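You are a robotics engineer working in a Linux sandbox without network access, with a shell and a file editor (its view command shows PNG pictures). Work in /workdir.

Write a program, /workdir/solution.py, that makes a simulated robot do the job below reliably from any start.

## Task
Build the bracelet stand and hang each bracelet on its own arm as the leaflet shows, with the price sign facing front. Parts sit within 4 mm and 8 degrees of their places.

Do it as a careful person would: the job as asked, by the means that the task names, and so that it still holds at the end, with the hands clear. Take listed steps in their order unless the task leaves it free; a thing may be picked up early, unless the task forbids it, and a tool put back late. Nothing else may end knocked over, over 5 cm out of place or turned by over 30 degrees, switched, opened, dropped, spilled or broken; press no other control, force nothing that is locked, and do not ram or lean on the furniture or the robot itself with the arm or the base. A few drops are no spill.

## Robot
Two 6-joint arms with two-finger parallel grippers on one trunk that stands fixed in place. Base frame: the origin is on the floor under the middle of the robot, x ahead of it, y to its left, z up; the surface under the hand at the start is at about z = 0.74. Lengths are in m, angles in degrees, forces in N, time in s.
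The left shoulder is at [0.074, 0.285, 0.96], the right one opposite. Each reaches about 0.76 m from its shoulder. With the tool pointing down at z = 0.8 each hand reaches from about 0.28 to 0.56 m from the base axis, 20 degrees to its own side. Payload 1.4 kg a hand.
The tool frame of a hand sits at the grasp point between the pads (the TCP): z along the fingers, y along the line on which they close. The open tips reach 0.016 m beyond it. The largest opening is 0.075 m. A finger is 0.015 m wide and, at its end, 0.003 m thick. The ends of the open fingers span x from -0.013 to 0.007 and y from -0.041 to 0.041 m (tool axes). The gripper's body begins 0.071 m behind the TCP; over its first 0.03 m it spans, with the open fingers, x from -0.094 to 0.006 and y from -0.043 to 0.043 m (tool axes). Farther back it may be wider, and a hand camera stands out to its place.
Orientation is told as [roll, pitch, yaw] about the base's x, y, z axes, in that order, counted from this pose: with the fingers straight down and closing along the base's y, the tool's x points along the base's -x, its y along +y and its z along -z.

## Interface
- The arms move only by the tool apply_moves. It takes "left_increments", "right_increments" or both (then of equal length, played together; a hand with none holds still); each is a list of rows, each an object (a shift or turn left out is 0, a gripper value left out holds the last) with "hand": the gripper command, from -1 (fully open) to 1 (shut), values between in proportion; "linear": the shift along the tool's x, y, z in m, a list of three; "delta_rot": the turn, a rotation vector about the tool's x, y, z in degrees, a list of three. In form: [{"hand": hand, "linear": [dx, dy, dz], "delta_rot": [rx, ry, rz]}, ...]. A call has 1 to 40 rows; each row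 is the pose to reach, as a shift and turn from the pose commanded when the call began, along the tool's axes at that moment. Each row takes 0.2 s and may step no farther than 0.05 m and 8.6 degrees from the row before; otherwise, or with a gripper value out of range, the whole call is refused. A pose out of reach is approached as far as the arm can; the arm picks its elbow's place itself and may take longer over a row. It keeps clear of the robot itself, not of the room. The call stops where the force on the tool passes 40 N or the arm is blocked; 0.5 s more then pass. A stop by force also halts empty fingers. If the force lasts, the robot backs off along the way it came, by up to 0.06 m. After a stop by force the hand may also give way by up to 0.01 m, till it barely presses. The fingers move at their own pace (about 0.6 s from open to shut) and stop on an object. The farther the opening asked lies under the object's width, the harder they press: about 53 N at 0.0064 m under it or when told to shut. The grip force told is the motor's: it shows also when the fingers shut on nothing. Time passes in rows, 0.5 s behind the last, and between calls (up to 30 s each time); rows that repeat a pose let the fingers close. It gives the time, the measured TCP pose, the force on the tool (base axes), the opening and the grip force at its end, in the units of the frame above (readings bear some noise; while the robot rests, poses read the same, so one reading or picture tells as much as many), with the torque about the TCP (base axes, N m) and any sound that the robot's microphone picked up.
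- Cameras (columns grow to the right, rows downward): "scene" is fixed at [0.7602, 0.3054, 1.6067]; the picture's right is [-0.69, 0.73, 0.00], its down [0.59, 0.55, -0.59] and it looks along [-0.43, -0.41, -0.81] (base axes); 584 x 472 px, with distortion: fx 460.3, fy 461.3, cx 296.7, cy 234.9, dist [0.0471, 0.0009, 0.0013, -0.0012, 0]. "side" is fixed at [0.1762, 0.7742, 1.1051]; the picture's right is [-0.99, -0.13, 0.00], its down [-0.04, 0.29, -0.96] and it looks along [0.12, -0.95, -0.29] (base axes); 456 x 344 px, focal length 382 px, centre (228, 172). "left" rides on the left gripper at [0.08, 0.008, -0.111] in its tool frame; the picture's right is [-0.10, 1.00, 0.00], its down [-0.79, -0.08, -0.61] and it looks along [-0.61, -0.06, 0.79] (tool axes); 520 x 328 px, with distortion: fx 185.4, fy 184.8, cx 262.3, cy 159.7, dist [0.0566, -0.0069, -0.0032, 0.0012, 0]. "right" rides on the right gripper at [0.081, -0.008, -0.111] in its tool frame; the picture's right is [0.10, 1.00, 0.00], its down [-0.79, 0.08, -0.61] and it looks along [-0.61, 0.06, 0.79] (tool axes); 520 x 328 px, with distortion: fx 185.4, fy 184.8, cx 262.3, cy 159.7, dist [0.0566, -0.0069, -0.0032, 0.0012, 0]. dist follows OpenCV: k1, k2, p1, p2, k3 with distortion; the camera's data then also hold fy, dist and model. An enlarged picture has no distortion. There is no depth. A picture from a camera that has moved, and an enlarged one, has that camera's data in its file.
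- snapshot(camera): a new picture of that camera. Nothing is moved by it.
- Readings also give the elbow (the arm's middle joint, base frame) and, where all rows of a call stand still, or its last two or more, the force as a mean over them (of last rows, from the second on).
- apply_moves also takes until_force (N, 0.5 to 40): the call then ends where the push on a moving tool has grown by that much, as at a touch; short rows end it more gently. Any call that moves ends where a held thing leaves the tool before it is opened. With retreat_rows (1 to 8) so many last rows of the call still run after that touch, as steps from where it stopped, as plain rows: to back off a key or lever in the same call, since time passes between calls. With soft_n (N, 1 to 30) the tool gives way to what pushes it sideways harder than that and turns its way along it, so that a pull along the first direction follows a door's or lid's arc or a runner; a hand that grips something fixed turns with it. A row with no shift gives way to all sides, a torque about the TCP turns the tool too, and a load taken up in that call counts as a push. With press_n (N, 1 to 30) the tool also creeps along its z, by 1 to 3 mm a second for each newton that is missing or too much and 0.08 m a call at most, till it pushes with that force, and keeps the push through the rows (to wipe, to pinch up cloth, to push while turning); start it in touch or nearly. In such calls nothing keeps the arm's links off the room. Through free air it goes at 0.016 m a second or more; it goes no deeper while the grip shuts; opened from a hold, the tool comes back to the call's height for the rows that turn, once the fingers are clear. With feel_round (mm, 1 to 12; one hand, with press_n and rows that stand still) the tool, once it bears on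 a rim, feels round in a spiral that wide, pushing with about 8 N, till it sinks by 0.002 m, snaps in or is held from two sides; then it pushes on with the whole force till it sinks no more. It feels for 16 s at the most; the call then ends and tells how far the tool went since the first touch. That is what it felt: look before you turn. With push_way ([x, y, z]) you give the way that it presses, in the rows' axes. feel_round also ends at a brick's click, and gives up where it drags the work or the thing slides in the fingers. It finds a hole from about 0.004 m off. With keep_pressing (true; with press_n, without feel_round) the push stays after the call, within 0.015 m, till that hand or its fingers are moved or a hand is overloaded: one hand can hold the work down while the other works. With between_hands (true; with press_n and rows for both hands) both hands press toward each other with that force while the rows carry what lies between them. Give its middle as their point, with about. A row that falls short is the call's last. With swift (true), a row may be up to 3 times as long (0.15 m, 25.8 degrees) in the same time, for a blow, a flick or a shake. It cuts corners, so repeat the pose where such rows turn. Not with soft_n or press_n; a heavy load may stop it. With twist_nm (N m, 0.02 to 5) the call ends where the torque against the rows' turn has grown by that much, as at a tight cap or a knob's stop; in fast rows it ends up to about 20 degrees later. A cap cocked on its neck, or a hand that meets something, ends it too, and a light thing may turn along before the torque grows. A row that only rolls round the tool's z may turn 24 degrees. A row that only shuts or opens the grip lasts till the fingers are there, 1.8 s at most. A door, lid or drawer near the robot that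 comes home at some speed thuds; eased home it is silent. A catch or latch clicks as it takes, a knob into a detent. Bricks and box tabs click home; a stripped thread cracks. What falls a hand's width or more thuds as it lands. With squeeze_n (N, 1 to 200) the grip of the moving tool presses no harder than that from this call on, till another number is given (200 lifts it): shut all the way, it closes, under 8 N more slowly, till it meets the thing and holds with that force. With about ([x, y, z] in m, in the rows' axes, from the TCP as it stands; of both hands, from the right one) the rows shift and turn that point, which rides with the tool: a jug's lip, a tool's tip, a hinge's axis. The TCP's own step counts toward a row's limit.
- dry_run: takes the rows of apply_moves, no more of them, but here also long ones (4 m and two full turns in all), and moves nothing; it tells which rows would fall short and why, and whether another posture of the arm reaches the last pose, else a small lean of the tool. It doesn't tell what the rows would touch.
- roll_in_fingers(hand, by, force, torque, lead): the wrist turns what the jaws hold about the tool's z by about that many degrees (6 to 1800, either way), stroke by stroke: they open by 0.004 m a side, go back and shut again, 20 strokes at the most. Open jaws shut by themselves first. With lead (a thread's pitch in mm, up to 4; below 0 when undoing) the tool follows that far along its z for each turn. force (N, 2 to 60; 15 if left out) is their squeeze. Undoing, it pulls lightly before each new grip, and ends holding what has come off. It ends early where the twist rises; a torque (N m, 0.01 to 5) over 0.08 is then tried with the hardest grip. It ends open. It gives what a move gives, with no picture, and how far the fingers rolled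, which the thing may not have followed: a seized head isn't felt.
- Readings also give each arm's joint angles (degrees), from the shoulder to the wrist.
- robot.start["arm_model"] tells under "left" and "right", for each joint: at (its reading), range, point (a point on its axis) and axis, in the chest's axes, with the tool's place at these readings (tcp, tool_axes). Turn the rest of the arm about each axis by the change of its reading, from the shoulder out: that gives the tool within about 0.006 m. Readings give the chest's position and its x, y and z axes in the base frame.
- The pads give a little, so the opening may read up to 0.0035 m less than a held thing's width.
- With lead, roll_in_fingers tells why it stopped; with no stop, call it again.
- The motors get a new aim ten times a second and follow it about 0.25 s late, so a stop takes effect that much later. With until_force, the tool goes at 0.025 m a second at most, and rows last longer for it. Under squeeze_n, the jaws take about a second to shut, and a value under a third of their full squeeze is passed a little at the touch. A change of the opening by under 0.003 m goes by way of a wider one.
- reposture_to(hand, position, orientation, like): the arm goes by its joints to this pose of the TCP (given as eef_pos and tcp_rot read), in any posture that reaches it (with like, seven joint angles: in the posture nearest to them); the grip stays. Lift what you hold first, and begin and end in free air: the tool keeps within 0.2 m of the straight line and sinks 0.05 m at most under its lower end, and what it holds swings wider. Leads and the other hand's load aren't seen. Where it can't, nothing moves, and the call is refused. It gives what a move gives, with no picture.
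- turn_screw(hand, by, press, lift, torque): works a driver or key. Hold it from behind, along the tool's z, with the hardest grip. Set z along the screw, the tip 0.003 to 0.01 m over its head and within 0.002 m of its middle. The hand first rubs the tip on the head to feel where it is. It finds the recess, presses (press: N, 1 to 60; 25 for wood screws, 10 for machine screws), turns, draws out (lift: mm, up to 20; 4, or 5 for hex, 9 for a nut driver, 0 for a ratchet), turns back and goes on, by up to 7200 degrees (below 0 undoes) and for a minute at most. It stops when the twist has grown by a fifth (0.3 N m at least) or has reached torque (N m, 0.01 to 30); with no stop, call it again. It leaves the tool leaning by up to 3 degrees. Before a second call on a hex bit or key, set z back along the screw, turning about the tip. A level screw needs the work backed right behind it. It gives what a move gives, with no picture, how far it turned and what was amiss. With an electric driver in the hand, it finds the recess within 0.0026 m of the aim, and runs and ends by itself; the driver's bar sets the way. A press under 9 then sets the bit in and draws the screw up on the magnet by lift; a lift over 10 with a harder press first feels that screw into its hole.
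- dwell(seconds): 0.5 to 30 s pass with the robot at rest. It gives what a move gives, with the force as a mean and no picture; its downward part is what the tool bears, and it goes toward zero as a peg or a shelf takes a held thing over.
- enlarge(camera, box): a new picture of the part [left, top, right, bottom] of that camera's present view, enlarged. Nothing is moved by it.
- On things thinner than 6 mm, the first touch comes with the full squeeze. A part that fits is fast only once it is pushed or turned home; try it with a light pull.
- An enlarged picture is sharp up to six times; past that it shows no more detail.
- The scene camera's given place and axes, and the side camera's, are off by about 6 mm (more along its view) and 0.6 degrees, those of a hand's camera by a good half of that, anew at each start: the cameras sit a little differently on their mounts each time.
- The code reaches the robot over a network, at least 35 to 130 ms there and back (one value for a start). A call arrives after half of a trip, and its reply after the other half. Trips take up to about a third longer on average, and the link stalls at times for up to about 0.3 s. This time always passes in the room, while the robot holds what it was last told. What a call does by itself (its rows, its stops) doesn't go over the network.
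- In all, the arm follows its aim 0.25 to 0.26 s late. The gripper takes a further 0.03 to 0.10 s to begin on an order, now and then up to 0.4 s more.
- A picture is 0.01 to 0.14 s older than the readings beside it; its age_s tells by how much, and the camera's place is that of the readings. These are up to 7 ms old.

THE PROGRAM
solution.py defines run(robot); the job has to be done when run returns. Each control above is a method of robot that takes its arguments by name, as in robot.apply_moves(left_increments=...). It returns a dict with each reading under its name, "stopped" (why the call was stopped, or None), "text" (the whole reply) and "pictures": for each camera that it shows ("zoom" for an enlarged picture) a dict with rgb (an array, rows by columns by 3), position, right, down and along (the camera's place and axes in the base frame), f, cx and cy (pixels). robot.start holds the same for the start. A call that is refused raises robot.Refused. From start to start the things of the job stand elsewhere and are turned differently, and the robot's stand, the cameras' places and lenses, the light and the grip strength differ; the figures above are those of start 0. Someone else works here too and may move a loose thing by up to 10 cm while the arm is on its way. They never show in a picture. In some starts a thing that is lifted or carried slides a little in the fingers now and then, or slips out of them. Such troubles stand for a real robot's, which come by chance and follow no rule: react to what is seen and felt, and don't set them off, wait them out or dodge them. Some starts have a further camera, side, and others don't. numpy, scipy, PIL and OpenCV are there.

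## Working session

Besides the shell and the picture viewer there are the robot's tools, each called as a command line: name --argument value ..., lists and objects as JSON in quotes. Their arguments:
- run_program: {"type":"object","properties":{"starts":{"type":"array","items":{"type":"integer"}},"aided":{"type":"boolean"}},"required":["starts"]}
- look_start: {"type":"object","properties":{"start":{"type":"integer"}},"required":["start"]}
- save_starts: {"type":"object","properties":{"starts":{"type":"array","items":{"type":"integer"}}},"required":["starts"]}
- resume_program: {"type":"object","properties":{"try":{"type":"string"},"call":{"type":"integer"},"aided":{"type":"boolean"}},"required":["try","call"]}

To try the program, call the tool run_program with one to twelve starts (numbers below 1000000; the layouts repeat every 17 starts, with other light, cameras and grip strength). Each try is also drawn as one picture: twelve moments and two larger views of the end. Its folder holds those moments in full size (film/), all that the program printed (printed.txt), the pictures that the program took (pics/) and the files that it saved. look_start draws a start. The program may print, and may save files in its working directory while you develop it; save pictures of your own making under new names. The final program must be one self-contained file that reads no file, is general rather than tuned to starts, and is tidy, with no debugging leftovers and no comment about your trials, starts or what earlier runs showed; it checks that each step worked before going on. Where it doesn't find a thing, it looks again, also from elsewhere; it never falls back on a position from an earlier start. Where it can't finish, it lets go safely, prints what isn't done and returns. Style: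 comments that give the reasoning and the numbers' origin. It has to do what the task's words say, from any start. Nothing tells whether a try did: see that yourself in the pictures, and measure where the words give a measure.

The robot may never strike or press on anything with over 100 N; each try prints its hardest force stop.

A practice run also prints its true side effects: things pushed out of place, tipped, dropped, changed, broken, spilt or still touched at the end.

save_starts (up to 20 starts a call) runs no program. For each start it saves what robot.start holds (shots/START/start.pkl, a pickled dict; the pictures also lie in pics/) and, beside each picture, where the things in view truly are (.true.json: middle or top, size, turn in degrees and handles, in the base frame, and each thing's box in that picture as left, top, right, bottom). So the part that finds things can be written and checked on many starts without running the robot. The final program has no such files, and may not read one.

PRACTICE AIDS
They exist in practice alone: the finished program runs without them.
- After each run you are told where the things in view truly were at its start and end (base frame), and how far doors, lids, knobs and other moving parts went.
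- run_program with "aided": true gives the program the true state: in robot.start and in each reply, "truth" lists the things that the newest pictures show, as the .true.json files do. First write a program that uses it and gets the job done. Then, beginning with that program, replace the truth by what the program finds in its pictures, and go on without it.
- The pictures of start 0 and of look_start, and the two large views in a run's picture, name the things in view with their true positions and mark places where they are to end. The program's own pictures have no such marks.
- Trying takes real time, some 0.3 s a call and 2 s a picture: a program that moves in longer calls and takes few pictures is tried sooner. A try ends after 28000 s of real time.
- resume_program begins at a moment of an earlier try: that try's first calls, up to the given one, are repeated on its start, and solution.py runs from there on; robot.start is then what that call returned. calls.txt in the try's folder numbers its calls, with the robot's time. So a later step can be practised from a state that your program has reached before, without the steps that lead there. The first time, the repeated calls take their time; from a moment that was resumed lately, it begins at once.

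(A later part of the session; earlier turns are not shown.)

```bash
cd /workdir; cat src/c_world.py
```

```text
# ------------------------------------------------------------------------------------ what is where

class Node:
    """A pose that the filter estimates, relative to a parent node or to the robot's base."""

    def __init__(self, world, local, covariance, parent=None):
        self.world, self.local, self.parent = world, local, parent
        self.index = world.enter(self, covariance)

    @property
    def pose(self):
        return self.local if self.parent is None else self.parent.pose @ self.local

    def jacobian(self):
        """How the state's errors move this node, as a twist in the base frame."""
        J = self.world.zeros() if self.parent is None else self.parent.jacobian()
        J[:, self.index] += adjoint(self.pose)
        return J

    def correct(self, step):
        self.local = self.local @ from_twist(step[self.index])

    def loosen(self, covariance):
        self.world.P[self.index, self.index] += covariance

    def attach(self, parent):
        """Lets the node ride on another parent from now on, keeping all that is known of its pose."""
        pose, J = self.pose, self.jacobian()
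        if parent is not None:
            J -= parent.jacobian()
        self.world.replace(self.index, adjoint(inv(pose)) @ J)
        self.parent, self.local = parent, pose if parent is None else inv(parent.pose) @ pose

    def reframe(self, turn):
        """Counts the pose in a frame so turned, which a symmetric shape allows."""
        J = self.world.zeros()
        J[:, self.index] = adjoint(inv(turn))
        self.world.replace(self.index, J)
        self.local = self.local @ turn

    def put(self, local, covariance, parent=None):
        """Forgets the pose and starts anew from this one."""
        self.world.replace(self.index, self.world.zeros())
        self.parent, self.local = parent, local
        self.loosen(covariance)

    def relative(self, other):
        """Jacobian of this node's pose against another's, in this node's axes."""
        return adjoint(inv(self.pose)) @ (self.jacobian() - other.jacobian())


class Body(Node):
    """A thing of the scene. give is the covariance of the shift that a nudge or a slip might cause."""
    # A body whose place is not known is kept far overhead, out of sight and out of the way.
    NOWHERE = at(z=10)

    def __init__(self, world, kind, local=NOWHERE):
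        super().__init__(world, local, spread(0, 0))
        self.kind, self.shape, self.give = kind, SHAPES[kind], spread(0, 0)
        world.bodies.append(self)

    @property
    def lost(self):
        return self.pose[2, 3] > 5

    @property
    def bears(self):
        return any(b.parent is self for b in self.world.bodies)

    @property
    def root(self):
        return self.parent.root if isinstance(self.parent, Body) else self

    def reframe(self, turn):
        super().reframe(turn)
        self.give = adjoint(inv(turn)) @ self.give @ adjoint(inv(turn)).T

    def put(self, local, covariance, parent=None):
        super().put(local, covariance, parent)
        self.give = covariance


class Fingertip:
    """A finger as a thing to be seen: matching it ties the hand's camera to the pads."""
    shape, kind = SHAPES["fingertip"], "fingertip"

    def __init__(self, arm, sign):
        self.arm, self.sign = arm, sign

    @property
    def pose(self):
        return self.arm.pose @ np.diag([1.0, self.sign, 1, 1]) @ at(y=self.arm.opening / 2)

    def relative(self, other):
        mirror = np.diag([1.0, self.sign, 1, self.sign, 1, self.sign])
        frame = self.arm.pose @ at(y=self.sign * self.arm.opening / 2)
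        return mirror @ adjoint(inv(frame)) @ (self.arm.jacobian() - other.jacobian())


class Arm:
    """An arm as the filter sees it: true joint = reading + constant bias + wander - slack."""
    # In degrees, from pictures of a fixed thing in many postures: two standard deviations, how far a motor
    # can turn before its link follows, and how much of that slack is left after a move.
    BIAS = np.array([0.7, 1.3, 1.0, 2.0, 1.5, 2.5])
    WANDER = np.array([0.2, 0.25, 0.25, 0.35, 0.3, 0.25])
    FREE_PLAY = np.array([0.16, 0.06, 0.08, 0.1, 0.16, 0.16])
    BACKLASH = np.array([0.09, 0, 0, 0, 0.055, 0.07])

    def __init__(self, world, name, reading):
        self.world, self.name, self.side = world, name, SIDES[name]
        self.bias, self.wander, self.slack = np.zeros((3, 6))
        self.index = world.enter(self, np.diag(np.radians(np.r_[self.BIAS, self.WANDER]) ** 2))
        self.wander_index = slice(self.index.start + 6, self.index.stop)
        self.q = self.seen_q = inverse(self.side, self.read_pose(reading))
        self.read(reading)
        self.held = None

    def read_pose(self, reading):
        roll, pitch, yaw = reading[self.name + "_tcp_rot"]
        return at(*reading[self.name + "_eef_pos"]) @ rz(yaw) @ ry(pitch) @ rx(roll) @ DOWN

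    def read(self, reading):
        q = inverse(self.side, self.read_pose(reading))
        if not np.isnan(q).any():
            self.slack, self.q = np.clip(self.slack + q - self.q, -self.FREE_PLAY, self.FREE_PLAY), q
        self.opening = reading[self.name + "_grip_width"]
        self.grip_force = reading[self.name + "_grip_force"]
        self.wrench = np.r_[reading[self.name + "_wrist_force"], reading[self.name + "_moment"]]
        self.pose = forward(self.side, self.angles)

    def age(self):
        """Forgets as much of the wander as the arm's travel since the last picture warrants."""
        keep = np.exp(-0.5 * (norm(self.q - self.seen_q) / 30) ** 2)
        fresh = self.WANDER ** 2 * (1 - keep ** 2) + np.minimum(abs(self.q - self.seen_q) / 3, 0.04) ** 2
        P, i = self.world.P, self.wander_index
        P[i] *= keep
        P[:, i] *= keep
        P[i, i] += np.diag(fresh + 0.004 ** 2) * np.radians(1) ** 2
        self.wander, self.seen_q = self.wander * keep, self.q
        self.pose = forward(self.side, self.angles)

    def loosen(self, share):
        self.world.P[self.wander_index, self.wander_index] += np.diag(np.radians(self.WANDER) ** 2) * share

    def jacobian(self):
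        J = self.world.zeros()
        J[:, self.index] = np.tile(jacobian(self.side, self.angles), 2)
        return J

    def correct(self, step):
        step = np.degrees(step[self.index])
        self.bias, self.wander = self.bias + step[:6], self.wander + step[6:]
        self.pose = forward(self.side, self.angles)

    @property
    def angles(self):
        return self.q + self.bias + self.wander - self.slack

    def balls(self):
        return arm_balls(self.side, self.angles, self.opening)


def camera_pose(picture):
    T = at(*picture["position"])
    u, _, v = np.linalg.svd(np.array([picture["right"], picture["down"], picture["along"]]).T)
    T[:3, :3] = u @ v
    return T


class World:
    """The Kalman filter over all nodes."""
    SIZE = 480

    def __init__(self, robot):
        self.robot, start = robot, robot.start
        self.P, self.owners = np.zeros((self.SIZE, self.SIZE)), [None] * self.SIZE
        self.bodies, self.views = [], []
        self.arms = [Hand(self, name, start) for name in SIDES]
        self.cameras, self.lenses = {}, start["pictures"]
        # The mounts' errors are those that the robot's description gives, largest along the view.
        for name, arm in zip((*SIDES, "scene"), (*self.arms, None)):
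            picture = start["pictures"][name]
            self.cameras[name] = (
                Node(self, camera_pose(picture), spread([0.006, 0.006, 0.012], 0.6)) if arm is None else
                Node(self, inv(arm.read_pose(start)) @ camera_pose(picture), spread([0.003, 0.003, 0.005], 0.4), arm))

    def call(self, control, **arguments):
        try:
            reply = getattr(self.robot, control)(**arguments)
        except self.robot.Refused as refusal:
            raise Trouble(f"{control} was refused: {refusal}") from refusal
        for arm in self.arms:
            if arm.name + "_eef_pos" in reply:
                arm.read(reply)
        return reply

    def zeros(self):
        return np.zeros((6, self.SIZE))

    def enter(self, owner, covariance):
        n = len(covariance)
        first = next(i for i in range(0, self.SIZE, 6) if not any(self.owners[i:i + n]))
        index = slice(first, first + n)
        self.owners[index] = [owner] * n
        self.P[index, index] = covariance
        return index

    def remove(self, node):
        for body in self.bodies:
            if body.parent is node:
                body.attach(node.parent)
        for group in (self.bodies, self.views):
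            if node in group:
                group.remove(node)
        self.replace(node.index, self.zeros())
        self.owners[node.index] = [None] * 6

    def replace(self, index, J):
        """Makes the errors at index equal to J times the present errors."""
        rows = J @ self.P
        self.P[index], self.P[:, index] = rows, rows.T
        self.P[index, index] = rows @ J.T

    def update(self, A, S, solution, H):
        """Takes in a fit of the quantities A @ state, which had the prior S and gained the information H."""
        PA = self.P @ A.T
        step = PA @ np.linalg.solve(S, solution)
        self.P -= PA @ np.linalg.solve(np.eye(len(S)) + H @ S, H) @ PA.T
        self.P = (self.P + self.P.T) / 2
        for owner in dict.fromkeys(self.owners):
            if owner is not None:
                owner.correct(step)

    def constrain(self, node, other, local, covariance):
        """Takes in that a node has about this pose in the frame of another."""
        A = node.relative(other)
        S, H = A @ self.P @ A.T + 1e-14 * np.eye(6), np.linalg.inv(covariance)
        miss = to_twist(inv(node.pose) @ other.pose @ local)
        self.update(A, S, S @ np.linalg.solve(S + covariance, miss), H)

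    def snapshot(self):
        return self.P.copy(), [(owner, dict(vars(owner))) for owner in dict.fromkeys(self.owners) if owner]

    def restore(self, snapshot):
        self.P = snapshot[0].copy()
        for owner, state in snapshot[1]:
            vars(owner).update(state)

    def doubt(self, node, other):
        """Covariance of a node's pose against another's."""
        A = node.relative(other)
        return A @ self.P @ A.T


# ------------------------------------------------------------------------------------------ pictures

class View(Node):
    """An undistorted picture. Taken off its camera, it stays in the filter and serves for things found later."""

    def __init__(self, world, name, picture):
        for arm in world.arms:
            arm.age()
        camera = world.cameras[name]
        super().__init__(world, EYE, spread(0.0001, 0.015), camera)
        self.name, self.matched = name, {}
        self.rgb, self.f = np.ascontiguousarray(picture["rgb"]), picture["f"]
        self.centre = np.array([picture["cx"], picture["cy"]])
        self.size = np.array(self.rgb.shape[1::-1])
        # The arms as they stood, in the camera's frame; another arm's place is known less well.
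        to_camera, self.blinds, balls = inv(self.pose), [], []
        for arm in world.arms:
            own = camera.parent is arm
            self.blinds += [(SHAPES["finger"], to_camera @ Fingertip(arm, sign).pose, 0.0012 if own else 0.003)
                            for sign in (1, -1)] + [(SHAPES["palm"], to_camera @ arm.pose, 0.003)]
            if not own:
                balls.append(np.c_[apply(to_camera, arm.balls()), RADII][:PALM.start + 7])
        self.blinds.append((SHAPES["trunk"], to_camera, 0.006))
        self.balls = np.vstack(balls)
        world.views.append(self)

    def pixels(self, points):
        return points[..., :2] / np.maximum(points[..., 2:], 1e-3) * self.f + self.centre

    def shows(self, points, things, robot=True):
        """Whether points in the camera's frame are in the picture, with no (shape, pose, grow) before them."""
        u = self.pixels(points)
        index = np.flatnonzero((points[:, 2] > 0.02) & (u > 3).all(1) & (u < self.size - 4).all(1))
        if robot:
            index = index[~behind_balls(points[index], np.zeros(3), self.balls[:, :3], self.balls[:, 3])]
        for shape, T, grow in things + self.blinds * robot:
            back = inv(T)
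            index = index[~shape.hides(apply(back, points[index]), back[:3, 3], grow)]
        shown = np.zeros(len(points), bool)
        shown[index] = True
        return shown

    def trace(self, shape, T, things, robot=True):
        """Points 4 pixels apart on a shape's visible edges: in its frame, in the picture, and their normals."""
        edges = shape.outline(inv(T)[:3, 3])
        seen = apply(T, edges)
        depths = np.maximum(seen[:, :2, 2], 0.03).prod(1)
        lengths = norm(np.cross(seen[:, 0], seen[:, 1]), axis=1) / depths * self.f / 4
        ends = np.cumsum(lengths)
        marks = np.arange(0.5, ends[-1])
        i = np.searchsorted(ends, marks)
        points = edges[i, 1] + ((ends[i] - marks) / lengths[i])[:, None] * (edges[i, 0] - edges[i, 1])
        shown = self.shows(apply(T, points), things + [(shape, T, -2e-4)], robot)
        points, i = points[shown], i[shown]
        u = self.pixels(apply(T, points))
        along = self.pixels(apply(T, points + 1e-3 * (edges[i, 1] - edges[i, 0]))) - u
        normals = along[:, ::-1] * [-1, 1] / (norm(along, axis=1)[:, None] + 1e-12)
        outward = (normals * (u - self.pixels(seen[i, 2]))).sum(1, keepdims=True) > 0
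        return points, u, np.where(outward, normals, -normals)

    def edges_near(self, u, normals, reach, dark):
        """Offsets and weights of the five strongest edges along each normal; if dark, only out of black."""
        steps = np.arange(-reach - 2, reach + 2.1, 0.5)
        across = u[:, None] + steps[:, None] * normals[:, None]
        along = (normals[:, ::-1] * [-1, 1])[:, None]
        profile = sum(cv2.remap(self.rgb, (across + k * along).astype(np.float32), None, cv2.INTER_LINEAR,
                                borderMode=cv2.BORDER_REPLICATE).astype(np.float32) for k in (-1.3, 0, 1.3))
        profile = np.log(profile / 3 + 20)
        slope = 2 * gaussian_filter1d(profile, 1.4, axis=1, order=1, mode="nearest")
        g = norm(slope, axis=2)
        if dark:
            g *= (slope.sum(2) > 0) & (np.roll(profile[..., 0], 6, 1) < np.log(125))
        peaks = np.where((g[:, 1:-1] > g[:, :-2]) & (g[:, 1:-1] >= g[:, 2:]), g[:, 1:-1], 0)
        rows, i = np.arange(len(g))[:, None], np.argsort(-peaks, 1)[:, :5]
        a, b, c = g[rows, i], g[rows, i + 1], g[rows, i + 2]
        strength = peaks[rows, i] ** 2
        # Wood grain and noise stay under some 5 % a pixel.
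        return steps[i + 1] + 0.25 * np.clip((a - c) / (a - 2 * b + c - 1e-9), -2, 2), strength / (strength + 0.06 ** 2)

    @cached_property
    def clear(self):
        """Mask of the pixels that the robot leaves free, and the table's points under every third pixel."""
        u = np.stack(np.meshgrid(*[np.arange(1, n, 3) for n in self.size]), -1)
        rays = np.c_[(u.reshape(-1, 2) - self.centre) / self.f, np.ones(u.size // 2)]
        points = rays * np.clip((TABLE - self.pose[2, 3]) / np.minimum(rays @ self.pose[2, :3], -1e-3), 0, 2)[:, None]
        return self.shows(points, []).reshape(u.shape[:2]), apply(self.pose, points).reshape(*u.shape[:2], 3)

    @cached_property
    def paints(self):
        """For each paint, how likely each pixel shows it (0 to 255)."""
        free, ground = self.clear
        levels = np.log(cv2.GaussianBlur(self.rgb, (0, 0), 0.6).astype(np.float32) + 8)
        # Most of the work area is bare table, whose colour tells the exposure and the cast.
        work = free & (abs(ground[..., 0] - 0.5) < 0.19) & (abs(ground[..., 1] + 0.05) < 0.6)
        sample = levels[1::3, 1::3][work if work.sum() > 50 else free]
        redness = sample[:, 0] - sample[:, 1]
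        yellow = (redness < 0.33) & (sample[:, 1] - sample[:, 2] > 0.17) & (sample[:, 1] > np.median(sample[:, 1]) - 0.1)
        levels -= np.median(sample[yellow] if yellow.sum() > 20 else sample, 0)
        light, red, blue = levels.mean(2), levels[..., 0] - levels[..., 1], levels[..., 2] - levels[..., 1]
        odds = {}
        for paint, l, r, b, r_slope, b_slope, *sigmas in PAINTS:
            sl, sr, sb = (1.25 * x + 0.006 for x in sigmas)
            d = light - l
            far = (d / sl) ** 2 + ((red - r - r_slope * d) / sr) ** 2 + ((blue - b - b_slope * d) / sb) ** 2
            odds[paint] = odds.get(paint, 0) + (1 + far / 5) ** -4 / (sl * sr * sb)
        total = sum(odds.values()) + 0.3
        return {paint: (255 * p / total).astype(np.uint8) for paint, p in odds.items()}

    def covers(self, body):
        """Mask of the pixels that a body covers, a little widened."""
        mask = np.zeros(self.rgb.shape[:2], np.uint8)
        for piece in (p for solid in body.shape.solids for p in solid.pieces):
            corners = apply(inv(self.pose) @ body.pose, piece)
            if corners[:, 2].min() > 0.02:
                cv2.fillConvexPoly(mask, cv2.convexHull(self.pixels(corners).round().astype(np.int32)), 1)
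        return cv2.dilate(mask, np.ones((5, 5), np.uint8)) > 0


# Colours against the table's, as logarithms, measured under many lights: brightness, red over green,
# blue over green, how the last two change with brightness, and the three standard deviations.
PAINTS = [("table", 0.00, 0.00, 0.00, -0.12, 0.20, 0.11, 0.02, 0.04),
          ("wood", -0.84, 0.30, -0.22, -0.18, 0.34, 0.32, 0.04, 0.07),
          ("wood", -0.38, 0.23, -0.05, -0.18, 0.35, 0.17, 0.03, 0.05),
          ("linen", 0.12, -0.08, 0.20, -0.14, 0.19, 0.18, 0.02, 0.03),
          ("tray", -0.44, 0.11, -0.03, -0.17, 0.29, 0.28, 0.03, 0.07),
          ("dark", -0.72, 0.09, 0.14, -0.17, 0.40, 0.25, 0.03, 0.06),
          ("pink", -0.30, 0.32, 0.38, -0.16, 0.21, 0.28, 0.06, 0.11),
          ("orange", -0.65, 0.33, -0.59, -0.16, 0.52, 0.32, 0.05, 0.21),
          ("green", -0.73, -0.59, -0.26, -0.03, 0.34, 0.27, 0.20, 0.07),
          ("blue", -0.73, -0.30, 0.94, -0.16, -0.04, 0.30, 0.12, 0.16),
          ("red", -0.87, 0.78, 0.09, -0.39, 0.31, 0.34, 0.19, 0.12),
          ("black", -1.25, 0.01, 0.17, -0.14, 0.14, 0.40, 0.07, 0.15)]


class Match:
    """Fits the poses of some bodies to the edges in one view, within what the filter allows.

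    Each body has seven unknowns: its twist against the camera, and by how many pixels its outline is
    too wide. The last keeps blur and rounded corners from being read as a change of distance.
    support is the share of each outline that lies on an edge, length its number of points. weakest is
    that share among the points that tell of one motion, for the worst motion: a post that has slid along
    itself still has most of its outline on edges, but not its ends.
    """

    def __init__(self, view, bodies, tries=1, enough=0.85):
        world = view.world
        self.view, self.bodies = view, bodies
        to_camera = inv(view.pose)
        self.poses = [to_camera @ b.pose for b in bodies]
        self.others = [(b.shape, to_camera @ b.pose, 0.0015) for b in world.bodies if b not in bodies]
        self.A = np.vstack([np.vstack([b.relative(view), np.zeros(world.SIZE)]) for b in bodies])
        # No shape is true to better than some 0.1 mm (a finger's slopes to some degrees), and no picture
        # to better than a part of a pixel.
        noise = []
        for body, T in zip(bodies, self.poses):
            pixel = norm(T[:3, 3]) / view.f
            shift = 1e-4 + 0.3 * pixel
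            tilt = 0.04 if isinstance(body, Fingertip) else shift / body.shape.radius
            noise += [shift] * 3 + [tilt] * 3 + [0.3 + 1.2e-4 / pixel]
        self.S = self.A @ world.P @ self.A.T + np.diag(noise) ** 2
        self.prior = np.linalg.inv(self.S)
        best = None
        # A fit from afar may catch on the wrong edges, so a poor one is tried again from other guesses.
        for attempt in range(tries):
            self.x = np.linalg.cholesky(self.S) @ RANDOM.normal(size=len(self.S)) * (attempt > 0)
            self.support, self.weakest, self.length = np.zeros((3, len(bodies)))
            self.blur = 0
            for narrow in (0.5 if attempt else 1, 0.25, 0):
                self.sweep(narrow)
            merit = self.score - 0.003 * self.x @ self.prior @ self.x
            if best is None or merit > best[0]:
                best = merit, self.x, self.H, self.support, self.weakest, self.length
            if best[0] > enough or self.blur < 1.5:
                break
        _, self.x, self.H, self.support, self.weakest, self.length = best

    @property
    def quality(self):
        return 0.6 * self.support + 0.4 * self.weakest

    @property
    def score(self):
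        return self.quality @ self.length / (self.length.sum() + 4)

    def moved(self, k):
        return self.poses[k] @ from_twist(self.x[7 * k:7 * k + 6])

    def slopes(self, T, points, normals):
        """Pixels of the points, and how a twist and a widening move them along their normals."""
        c = apply(T, points)
        g = (np.c_[normals, -(normals * c[:, :2]).sum(1) / c[:, 2]] * self.view.f / c[:, 2:]) @ T[:3, :3]
        return self.view.pixels(c), np.c_[g, np.cross(points, g), np.ones(len(g))]

    def sweep(self, narrow):
        """Finds the edges near the present outlines and settles on them, from coarse to fine."""
        view, found = self.view, {}
        things = [(b.shape, self.moved(k), -2e-4) for k, b in enumerate(self.bodies)]
        for k, body in enumerate(self.bodies):
            T, block, tip = things[k][1], slice(7 * k, 7 * k + 7), isinstance(body, Fingertip)
            points, u, normals = view.trace(body.shape, T, self.others + things[:k] + things[k + 1:], not tip)
            keep = points[:, 2] > -0.012 if tip else np.ones(len(points), bool)
            self.length[k], self.support[k], self.weakest[k] = keep.sum(), 0, 0
            if keep.sum() >= 8:
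                points, u, normals = points[keep], u[keep], normals[keep]
                J = self.slopes(T, points, normals)[1]
                sigma = np.clip(narrow * np.sqrt(((J @ self.S[block, block]) * J).sum(1).mean()), 1.0, 14)
                found[k] = (points, u, normals, sigma, *view.edges_near(u, normals, int(2.5 * sigma) + 1, tip))
                self.blur = max(self.blur, sigma)
        for share in np.linspace(1, 0, 6):
            self.H, pull = 0 * self.S, np.zeros(len(self.S))
            for k, (points, u, normals, sigma, offsets, weights) in found.items():
                block, width = slice(7 * k, 7 * k + 7), max(0.7, 1.3 * sigma * 0.35 ** (1 - share))
                now, J = self.slopes(self.moved(k), points, normals)
                misses = offsets - (((now - u) * normals).sum(1) + self.x[7 * k + 6])[:, None]
                w = weights * np.exp(-0.5 * (misses / width) ** 2)
                total = w.sum(1)
                trust = total / (total + 0.3)
                if not share:
                    self.rate(k, J[:, :6], trust > 0.35)
                # Neighbouring points err alike, so each counts as less sharp than it is.
                Jw = J.T * trust / (1.5 * width) ** 2
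                self.H[block, block], pull[block] = Jw @ J, Jw @ ((w * misses).sum(1) / (total + 1e-9))
            self.x = self.x + np.linalg.solve(self.H + self.prior, pull - self.prior @ self.x)

    def rate(self, k, J, on):
        # Two points' worth of trust is given to every motion, so that one which barely shows doesn't count.
        scale = self.view.f / norm(apply(self.poses[k], [self.bodies[k].shape.middle]))
        floor = 2 * np.diag(np.repeat([scale, scale * self.bodies[k].shape.radius], 3) ** 2)
        self.support[k] = on.mean()
        self.weakest[k] = eigh(J[on].T @ J[on] + floor, J.T @ J + floor, eigvals_only=True)[0]

    def commit(self):
        self.view.world.update(self.A, self.S, self.x, self.H)
        self.view.matched = {**self.view.matched, **dict(zip(self.bodies, zip(self.support, self.weakest, self.length)))}
```

```bash
cd /workdir; cat src/d_finding.py src/e_moving.py
```

```text
# ------------------------------------------------------------------------------------- finding things

GRID = 0.004
WORK_AREA = (0.12, 0.96, -0.76, 0.64)
FIXTURES = ("leaflet", "carton")


class Evidence:
    """How well some views agree that a place holds a paint that no known thing accounts for."""

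    def __init__(self, views, area, without=None):
        self.xs, self.ys = np.arange(*area[:2], GRID), np.arange(*area[2:], GRID)
        self.views, self.layers, self.images = views, {}, {}
        self.slim = without is not None and without.shape.draw is not None
        self.covers = [[(b, v.covers(b)) for b in v.world.bodies if b is not without] for v in views]

    def sees(self, point):
        """In how many of the views a point is not hidden."""
        return sum(v.shows(apply(inv(v.pose), [point]), [(b.shape, inv(v.pose) @ b.pose, 0.002) for b, _ in covers])[0]
                   for v, covers in zip(self.views, self.covers))

    def image(self, k, paint):
        """Two channels: the paint's likelihood times the pixel's weight, and that weight."""
        if (k, paint) not in self.images:
            view = self.views[k]
            p = view.paints[paint]
            weight = cv2.resize(view.clear[0].astype(np.uint8) * 255, None, fx=3, fy=3, interpolation=cv2.INTER_NEAREST)
            weight = np.pad(weight, (0, 2))[:p.shape[0], :p.shape[1]]
            for body, mask in self.covers[k]:
                alike = any(s.paint == paint for s in body.shape.solids)
                weight[mask] = 0 if alike else np.minimum(weight[mask], p[mask])
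            self.images[k, paint] = np.dstack([cv2.multiply(p, weight, scale=1 / 255), weight])
        return self.images[k, paint]

    def layer(self, paint, z):
        z = round(z / 0.005) * 0.005
        if (paint, z) not in self.layers:
            total = np.zeros((len(self.ys), len(self.xs), 2), np.float32)
            cells = np.array([[GRID, 0, self.xs[0]], [0, GRID, self.ys[0]], [0, 0, z], [0, 0, 1]])
            for k, view in enumerate(self.views):
                to_camera = inv(view.pose)[:3] @ cells
                lens = np.array([[view.f, 0, view.centre[0]], [0, view.f, view.centre[1]], [0, 0, 1]])
                seen = cv2.warpPerspective(self.image(k, paint), lens @ to_camera, total.shape[1::-1],
                                           flags=cv2.INTER_LINEAR | cv2.WARP_INVERSE_MAP)
                depth = to_camera[2, 0] * np.arange(len(self.xs)) + to_camera[2, 1] * np.arange(len(self.ys))[:, None]
                total += seen * (depth + to_camera[2, 2] > 0.03)[..., None]
            layer = total[..., 0] / (total[..., 1] + 180)
            # No part is 5 cm thick, so a broad patch of its colour is wall or floor.
            self.layers[paint, z] = cv2.morphologyEx(layer, cv2.MORPH_TOPHAT, np.ones((13, 13))) if self.slim else layer
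        return self.layers[paint, z]

    def score(self, shape, pose):
        places = apply(pose, [p for _, p in shape.spots])
        i = np.clip(np.searchsorted(self.xs, places[:, 0] - GRID / 2), 0, len(self.xs) - 1)
        j = np.clip(np.searchsorted(self.ys, places[:, 1] - GRID / 2), 0, len(self.ys) - 1)
        return np.mean([self.layer(paint, z)[row, column]
                        for (paint, _), z, row, column in zip(shape.spots, places[:, 2], j, i)])

    def candidates(self, shape, rest, count, swing=180):
        """The best (score, pose) for a shape in a resting pose, over all places and headings."""
        spots = apply(rest, [p for _, p in shape.spots])
        pad = int(abs(spots[:, :2]).max() * 1.5 / GRID) + 1
        layers = [np.pad(self.layer(paint, z), pad) for (paint, _), z in zip(shape.spots, spots[:, 2])]
        rows, columns = len(self.ys), len(self.xs)
        best, heading = np.zeros((rows, columns)), np.zeros((rows, columns))
        for yaw in np.arange(-swing, swing, np.clip(2 * GRID / shape.radius * 57, 4, 12) // 2 * 2):
            steps = pad + np.round(apply(rz(yaw), spots)[:, :2] / GRID).astype(int)
            score = sum(layer[j:j + rows, i:i + columns] for layer, (i, j) in zip(layers, steps)) / len(layers)
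            heading[score > best] = yaw
            best = np.maximum(best, score)
        peaks = np.argwhere((best == maximum_filter(best, max(7, int(shape.radius / GRID / 3)))) & (best > 0.15))
        found = [(best[j, i], at(self.xs[i], self.ys[j]) @ rz(heading[j, i]) @ rest) for j, i in peaks]
        return sorted(found, key=lambda c: -c[0])[:count]


def resting(pose, shift, degrees, rock=0.2):
    """Covariance, in its own axes, of a thing that lies on a level surface."""
    A = adjoint(inv(at(*pose[:3, 3])) @ pose)
    return A.T @ spread([shift, shift, 0.0003], [rock, rock, degrees]) @ A


def in_sight(view, body):
    """Roughly how many pixels of the body's outline a view could show."""
    spots = apply(inv(view.pose) @ body.pose, [p for _, p in body.shape.spots])
    return view.shows(spots, []).mean() * body.shape.radius * view.f / norm(spots.mean(0))


def confirm(body, views, most=5, tries=4, unseen=0):
    """Fits a body in the views that show it best.

    Gives the share of its outlines that lie on edges, which tends to unseen where little of it shows.
    """
    ranked = sorted(((in_sight(v, body), v) for v in views if body not in v.matched), key=lambda r: -r[0])
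    found, total = 0, 8 + 22 * unseen
    for size, view in ranked[:most]:
        if size > 3:
            match = Match(view, [body], tries)
            found, total = found + match.support[0] * match.length[0], total + match.length[0]
            if match.support[0] > 0.6:
                match.commit()
    return (found + 30 * unseen) / total


def best_guess(body, views, guesses, most=4, tries=4):
    """Puts the body at the best of some (colour score, pose, covariance, parent); gives its edge support."""
    world = body.world
    before, best = world.snapshot(), (0, 0, None)
    for colour, *guess in guesses:
        if colour + 1 > best[0]:
            body.put(*guess)
            for view in views:
                view.matched = {b: m for b, m in view.matched.items() if b is not body}
            support = confirm(body, views, most, tries)
            if colour + support > best[0]:
                best = colour + support, support, world.snapshot()
            world.restore(before)
    if best[2] is not None:
        world.restore(best[2])
    return best[1]


def guesses_for(body, evidence, anyhow):
    """Likely places of a body, best first: (colour score, pose, covariance, parent).

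    Unless anyhow, it is taken to stand as it was laid out.
    """
    kind, shape, guesses = body.kind, body.shape, []
    others = [b for b in body.world.bodies if b is not body]
    if kind in FIXTURES:
        # These face the robot. Their colours are those of the wall and the table, so only edges tell.
        return [(score / 3, pose, spread([0.015, 0.03, 0.0003], [0.2, 0.2, 4]), None)
                for score, pose in evidence.candidates(shape, at(z=TABLE), 10, 16)]
    for rack in (b for b in others if b.kind == "rack"):
        for seat in RACK_SEATS.get(kind, ()):
            if all(gap(b.pose, rack.pose @ seat)[0] > 0.01 for b in others):
                # The sign has play in its slot, and the cone may face any way.
                guesses.append((evidence.score(shape, rack.pose @ seat) + 0.15, seat,
                                spread(0.0005, [2.0 if kind == "sign" else 0.4, 0.4, 0.7]), rack))
    slabs = [b for b in others if b.kind in ("base", "rack")]

    def possible(pose, level):
        middle = apply(pose, [shape.middle])[0]
        borne = any(b.shape.distance(apply(inv(b.pose), [[*middle[:2], TABLE + 0.01]])) < 0 for b in slabs)
        return borne == (level > TABLE) and (shape.draw is None or 0.18 < middle[0] < 0.78 and evidence.sees(middle) > 1)

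    for level in (TABLE, TABLE + 0.025)[:1 + anyhow]:
        for rest in shape.rests if anyhow else shape.rests[:1]:
            found = (c for c in evidence.candidates(shape, at(z=level) @ rest, 80) if possible(c[1], level))
            for score, pose in islice(found, {"base": 1, "rack": 3}.get(kind, 8)):
                middle = apply(pose, [shape.middle])[0]
                # Colours alone tell neither an end from the other nor the turn of so slim a thing as a post.
                upright = kind in POSTS and abs(pose[2, 2]) > 0.9
                for yaw in (0, 30, 60) if upright else (0, 180) if kind in ("base", "rack") else (0,):
                    turned = at(*middle) @ rz(yaw) @ at(*-middle) @ pose
                    covariance = resting(turned, 0.003 + shape.radius / 16, 12 if upright else 4)
                    if kind in BRACELETS:
                        covariance += spread(0.0007, [2, 6, 0])
                    # The rack's ends are told apart by what stands in it.
                    filled = sum(max(evidence.score(SHAPES[part], turned @ seat) for seat in RACK_SEATS[part])
                                 for part in ("tall post", "medium post")) if kind == "rack" else 0
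                    guesses.append((score + filled / 2, turned, covariance, None))
    return sorted(guesses, key=lambda g: -g[0])[:16]


# --------------------------------------------------------------------------------------------- moving

class Balls:
    """Part of an arm as an obstacle for the other."""

    def __init__(self, centres, radii):
        self.centres, self.radii, self.middle = centres, radii, centres.mean(0)
        self.radius = (norm(centres - self.middle, axis=1) + radii).max()

    def distance(self, points):
        return (cdist(points, self.centres) - self.radii).min(1)

    def hides(self, points, eye, grow):
        return behind_balls(points, eye, self.centres, self.radii + grow)


class Friction:
    """The band of leads (aim minus reading, degrees) in which an arm's joints stand still.

    Its middle and half width follow the gravity moment on each joint; the factors were fitted to some
    hundred small moves. A Kalman filter learns this arm's departures from them and the load's weight.
    """
    MASSES = {1: (0.9, [0, 0, 0.2]), 2: (0.8, [0.18, 0, 0.05]), 6: (1.0, [-0.044, 0, -0.11])}
    SAG = np.array([0, 0.33, 0.41, 0.2, 0, 0])
    HALF, PER_MOMENT = np.array([0.57, 0.26, 0.55, 0.8, 0.76, 0.8]), np.array([0, 1.72, 1.12, 3, 3, 0])
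    # N m for each degree of lead.
    STIFFNESS = np.array([1.4, 1.4, 1.4, 0.17, 0.17, 0.17])

    def __init__(self, arm):
        self.arm, self.trim, self.P = arm, np.zeros(13), np.diag([0.08] * 6 + [0.12] * 6 + [0.0]) ** 2

    def load(self, weight):
        self.trim[12], self.P[12], self.P[:, 12] = weight, 0, 0
        self.P[12, 12] = (0.3 * weight) ** 2

    def lead(self, q, way):
        """The lead under which the joints move this way (0 for rest), and how it depends on the trim."""
        frames, J, held = links(self.arm.side, q), jacobian(self.arm.side, q), self.arm.held

        def moments(T, point):
            return J.T @ np.r_[UP, np.cross(apply(T, [point])[0], UP)]

        gravity = sum(mass * moments(frames[k], point) * (np.arange(6) <= k) for k, (mass, point) in self.MASSES.items())
        load = moments(frames[6] @ held.local, held.shape.middle) if held else np.zeros(6)
        H = np.c_[np.eye(6), np.diag(way), load / self.STIFFNESS]
        return self.SAG * gravity + way * (self.HALF + self.PER_MOMENT * abs(gravity)) + H @ self.trim, H

    def learn(self, q, way, lead, travel):
        """Takes in the leads that a free move ended with."""
        self.P[:12, :12] += np.eye(12) * (0.015 ** 2 + min(0.002 * norm(travel), 0.06) ** 2)
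        expected, H = self.lead(q, way)
        # Each command is carried out with some 0.5 mm and 0.13 degrees of noise.
        spill = np.linalg.pinv(adjoint(inv(forward(self.arm.side, q))) @ jacobian(self.arm.side, q), 0.005) * 57.3
        used = way != 0
        H, miss = H[used], (lead - expected)[used]
        S = H @ self.P @ H.T + (spill @ spread(0.0005, 0.13) @ spill.T + 0.07 ** 2 * np.eye(6))[used][:, used]
        if used.any() and miss @ np.linalg.solve(S, miss) < 30:
            gain = np.linalg.solve(S, H @ self.P).T
            self.trim, self.P = self.trim + gain @ miss, self.P - gain @ H @ self.P


class Hand(Arm):
    """An arm under command. All poses and joint angles given to it are true ones, not readings."""
    # How far the hand moves for each degree of a joint, roughly.
    LEVER = np.radians([0.5, 0.5, 0.45, 0.27, 0.2, 0.12])

    def __init__(self, world, name, reading):
        super().__init__(world, name, reading)
        self.command, self.friction, self.width = self.read_pose(reading), Friction(self), 0

    @property
    def other(self):
        return next(arm for arm in self.world.arms if arm is not self)

    def load(self, part):
        self.held = part
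        self.friction.load(part.shape.weight if part else 0)

    def grips(self):
        """Empty fingers shut to nothing; the thinnest part, the sign, keeps them over 1 mm apart."""
        return self.opening > 0.0007

    def play(self, poses, grip=None, rehearse=False):
        """Commands these poses, a row each, with more rows where a step is over the robot's limits."""
        steps = [self.command]
        for pose in poses:
            last, twist = steps[-1], to_twist(inv(steps[-1]) @ pose)
            n = int(max(norm(twist[:3]) / 0.048, np.degrees(norm(twist[3:])) / 8.3)) + 1
            steps += [last @ from_twist(twist * i / n) for i in range(1, n + 1)]
        for first in range(1, len(steps), 40):
            twists = [to_twist(inv(self.command) @ pose) for pose in steps[first:first + 40]]
            rows = [{"linear": t[:3].tolist(), "delta_rot": np.degrees(t[3:]).tolist()} for t in twists]
            if grip is not None:
                rows[0]["hand"] = float(np.clip(1 - 2 * grip / FULL_OPEN, -1, 1))
            arguments = {self.name + "_increments": rows}
            if rehearse and "short by" in self.world.call("dry_run", **arguments)["text"]:
                raise Trouble(f"the {self.name} arm would meet the robot's body")
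            reply = self.world.call("apply_moves", **arguments)
            self.command = self.command @ from_twist(twists[-1])
            fault = reply["stopped"] or next((key for key in reply if "out of reach" in key), None)
            if fault:
                self.resume()
                raise Trouble(f"{self.name} arm: {fault}")

    def resume(self):
        """After a stop the command is known no more; it is near where the arm has come to rest."""
        self.command = forward(self.side, self.q + self.friction.lead(self.q, np.zeros(6))[0])
        self.friction.P[:6, :6] += np.diag(Friction.HALF / 2) ** 2

    def grip(self, opening):
        self.play([self.command] * 2, opening)

    def drive(self, path, push=None, grip=None):
        """Takes the joints through path, a row each, with their friction and backlash made up for.

        A move into touch has push: for each row the wrench (base axes, about the origin) to be exerted.
        """
        path = np.vstack([self.angles, path])
        # Each row aims ahead the way that its joint will go next. A joint with nowhere to go is let be.
        ways = np.zeros(path.shape)
        for k in range(len(path)):
            ahead = np.vstack([path[k + 1:] - path[k], np.zeros(6)])
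            moves = abs(ahead) > 0.04
            ways[k] = np.where(moves.any(0), np.sign(ahead[moves.argmax(0), range(6)]), ways[k - 1] * (k > 0))
        readings = path - self.bias - self.wander + np.where(ways, self.BACKLASH * ways, self.slack)
        aims = readings + [self.friction.lead(q, way)[0] for q, way in zip(readings, ways)]
        if push is not None:
            aims[1:] += [jacobian(self.side, q).T @ w / Friction.STIFFNESS for q, w in zip(path[1:], push)]
        start = self.q
        # The joints get time to take up the slack and to arrive; then the lead is taken off, lest they creep.
        rest = readings[-1] + self.friction.lead(readings[-1], np.zeros(6))[0]
        easing = np.linspace(aims[-1], rest, 2 if push is None else 2 + int(norm(push[-1][:3]) / 4))
        # Near its own body the robot is asked first, since a move that it cuts short loses the command.
        near = arm_room(arm_balls(self.side, aims, self.opening), [(SHAPES["trunk"], EYE)], 0).min() < 0.02
        self.play(forward(self.side, np.vstack([aims[0], aims, aims[-1], easing])), grip, near or headroom(aims).min() < 0)
        moved = (ways[-1] != 0) & ((ways[-1] * (self.q - start) > 0.1) | (np.ptp(readings, axis=0) > 1))
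        self.slack = np.where(moved, self.BACKLASH * ways[-1], self.slack)
        self.pose = forward(self.side, self.angles)
        if push is None:
            self.friction.learn(self.q, ways[-1], aims[-1] - self.q, self.q - start)

    def reach(self, poses):
        q = inverse(self.side, poses)
        if (headroom(q) < -2).any():
            raise Trouble(f"{self.name} arm: pose out of reach")
        return q

    def slide(self, *poses, step=0.004, force=None, point=None):
        """Moves straight from pose to pose; if a force is given, a point of the load exerts it by the end."""
        path = self.reach(np.vstack([line(a, b, step) for a, b in zip((self.pose,) + poses, poses)]))
        if force is None:
            return self.drive(path)
        # A force builds up by 2 N a row.
        shares = np.linspace(0, 1, 2 + int(norm(force) / 2))[1:]
        self.drive(np.vstack([path] + [path[-1]] * len(shares)),
                   np.outer(np.r_[np.zeros(len(path)), shares], np.r_[force, np.cross(point, force)]))

    def dip(self, q, tip):
        """The joint steps that lower a point of the tool's frame by a metre with the shoulder alone."""
        frames = links(self.side, q)
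        return np.array([0, np.degrees(1 / apply(inv(frames[0] @ at(0.02)) @ frames[6], [tip])[0, 0]), 0, 0, 0, 0])

    def poised(self, goal, tip, height, askew):
        """The posture from which the shoulder alone, lowering tip by height, puts it where a goal pose has it.

        Wrist joints that are right within askew degrees are left as they stand.
        """
        q = self.reach(goal)
        q[3:] = np.where(abs(q - self.angles) > askew, q, self.angles)[3:]
        for _ in range(2):
            J, point = jacobian(self.side, q)[:, :3], apply(forward(self.side, q), [tip])[0]
            q[:3] += np.degrees(np.linalg.solve(J[:3] + np.cross(J[3:].T, point).T, apply(goal, [tip])[0] - point))
        return q - height * self.dip(q, tip)

    def line_up(self, posture, askew):
        """Nudges the joints to the angles that posture() gives; tells how many degrees the farthest went.

        A move of all joints ends 1 to 2 mm off, but a joint that is let be stays put. So each is nudged
        only while it reads wrong; 0.06 degrees of yaw or elbow are some 0.4 mm. A nudge has about that
        much noise itself, so the demand is eased as they go on.
        """
        start, extra = self.q, np.zeros(6)
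        for count in range(12):
            step, before = posture() - self.angles, self.q
            off = abs(step) > np.array([0.06, 0.45, 0.06, askew, askew, askew]) * (1 + count / 10)
            if not off.any():
                break
            self.drive([self.angles + off * (step + np.sign(step) * extra)])
            extra = np.where(off & (abs(self.q - before) < 0.02), extra + 0.04, 0)
            print("    nudge", (step * off * 100).round(), ((self.q - before) * 100).round())
        return abs(self.q - start).max()

    def lower(self, tip, by):
        path = self.angles + np.linspace(0, by, 2 + int(abs(by) / 0.002))[1:, None] * self.dip(self.angles, tip)
        self.drive(path, 0 * path)

    def obstacles(self, *without):
        """Everything that this arm must not touch. The other arm's links are given 15 mm more."""
        centres = self.other.balls()
        groups = (slice(0, 5), slice(5, PALM.start), PALM, FINGERS)
        return ([(SHAPES["trunk"], EYE)]
                + [(b.shape, b.pose) for b in self.world.bodies if b not in without and b is not self.held]
                + [(Balls(centres[g], RADII[g] + more), EYE) for g, more in zip(groups, (0.015, 0.015, 0.006, 0))])

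    def room(self, q, obstacles, opening=None, loaded=True):
        """The least gap that the arm and its load keep in each of these postures."""
        points, radii = arm_balls(self.side, q, self.opening if opening is None else opening), RADII
        room = arm_room(points, obstacles)
        if loaded and self.held:
            balls = self.held.shape.balls
            load = apply(forward(self.side, q) @ self.held.local, balls[:, :3])
            own = norm(load[:, :, None] - points[:, None, :PALM.start - 4], axis=3) - radii[:PALM.start - 4]
            room = np.minimum(np.minimum(room, clearance(load, balls[:, 3], obstacles)), own.min((1, 2)) - 0.015)
        return room

    def between(self, a, b, step=0.008):
        return np.linspace(a, b, int(norm((b - a) * self.LEVER) / step) + 2)

    def route(self, goal, obstacles, opening, margin):
        """Corners of a way to the goal that keeps a margin, or near its ends what these allow; else None."""
        ends = np.array([self.angles, goal])
        hands, spare = forward(self.side, ends), self.room(ends, obstacles, opening) - 0.001

        def free(a, b):
            q = self.between(a, b)
            distance, angle = gap(forward(self.side, q)[:, None], hands)
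            need = np.minimum(spare + 12 * margin * (distance + angle / 600), margin).min(1)
            return all((self.room(q[k], obstacles, opening) >= need[k]).all() for k in (slice(0, None, 5), slice(None)))

        def onward(branch):
            pose = forward(self.side, branch[-1])
            size = choice([0.03, 0.08, 0.16])
            shift = size * (RANDOM.normal(0, 0.45, 3) + [0, 0, uniform()] - uniform() * pose[:3, 2])
            q = inverse(self.side, at(*shift) @ pose)
            return q + uniform() ** 2 * 3 * size * (ends.mean(0) - q + RANDOM.normal(0, 25, 6))

        if free(*ends):
            return list(ends)
        # Two trees grow from the ends, mostly upward and backward, till a straight way joins them.
        trees = [[[ends[0]]], [[ends[1]]]]
        for i in range(500):
            mine, theirs = trees[i % 2], trees[1 - i % 2]
            branch = mine[RANDOM.integers(len(mine))]
            q = onward(branch)
            if headroom(q) > 0 and free(branch[-1], q):
                mine.append(branch + [q])
                nearest = min(theirs, key=lambda b: norm((b[-1] - q) * self.LEVER) * uniform(1, 2))
                if free(q, nearest[-1]):
                    corners = (mine[-1] + nearest[::-1])[::1 - 2 * (i % 2)]
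                    way = [0]
                    while way[-1] < len(corners) - 1:
                        way.append(next(k for k in range(len(corners) - 1, way[-1], -1)
                                        if k == way[-1] + 1 or free(corners[way[-1]], corners[k])))
                    return [corners[k] for k in way]
        return None

    def travel(self, pose, grip=None, without=(), short=0.0):
        """Goes to a pose, or to so far short of it, round all obstacles: the nearer they are, the more slowly."""
        goal, obstacles = self.reach(pose), self.obstacles(*without)
        opening = self.opening if grip is None else grip
        corners = self.route(goal, obstacles, opening, 0.022) or self.route(goal, obstacles, opening, 0.008)
        if corners is None:
            raise Trouble(f"{self.name} arm: no free way")
        q = np.vstack([self.between(a, b, 0.003)[1:] for a, b in zip(corners, corners[1:])])
        q = q[:1 + np.flatnonzero(np.r_[True, gap(forward(self.side, q[1:]), pose)[0] >= short])[-1]]
        steps = norm(np.diff(np.vstack([corners[0], q]), axis=0) * self.LEVER, axis=1)
        gone = np.cumsum(steps)
        pace = np.clip(1.5 * self.room(q, obstacles, opening) - 0.005, 0.005, 0.025 if self.held else 0.04)
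        pace = np.minimum(pace, 0.004 + 0.5 * np.minimum(gone, gone[-1] - gone))
        pace = (pace + 0.4 * abs(gone[:, None] - gone)).min(1)
        rows = np.cumsum(steps / pace)
        marks = np.linspace(0, rows[-1], int(rows[-1]) + 2)[1:]
        self.drive(np.array([np.interp(marks, rows, column) for column in q.T]).T, grip=grip)

    def back_off(self):
        """Leaves a tight place the way that is safe there: a part is lifted, other things are let go of."""
        if self.held and not self.grips():
            self.held.put(Body.NOWHERE, spread(0, 0))
            self.load(None)
        if not self.held and self.grips() and self.grip_force > 10:
            self.grip(self.opening + 0.014)
        if self.room(self.angles[None], self.obstacles())[0] < 0.004 and not (self.held and self.held.kind in BRACELETS):
            with suppress(Trouble):
                self.slide(at(z=0.03) @ self.pose if self.held else self.pose @ at(z=-0.03))

    def park(self):
        pose = tool(0.2, 0.5 * self.side, 1.05, 50 * self.side, 15)
        if gap(self.pose, pose)[0] > 0.04:
            self.travel(pose)
```

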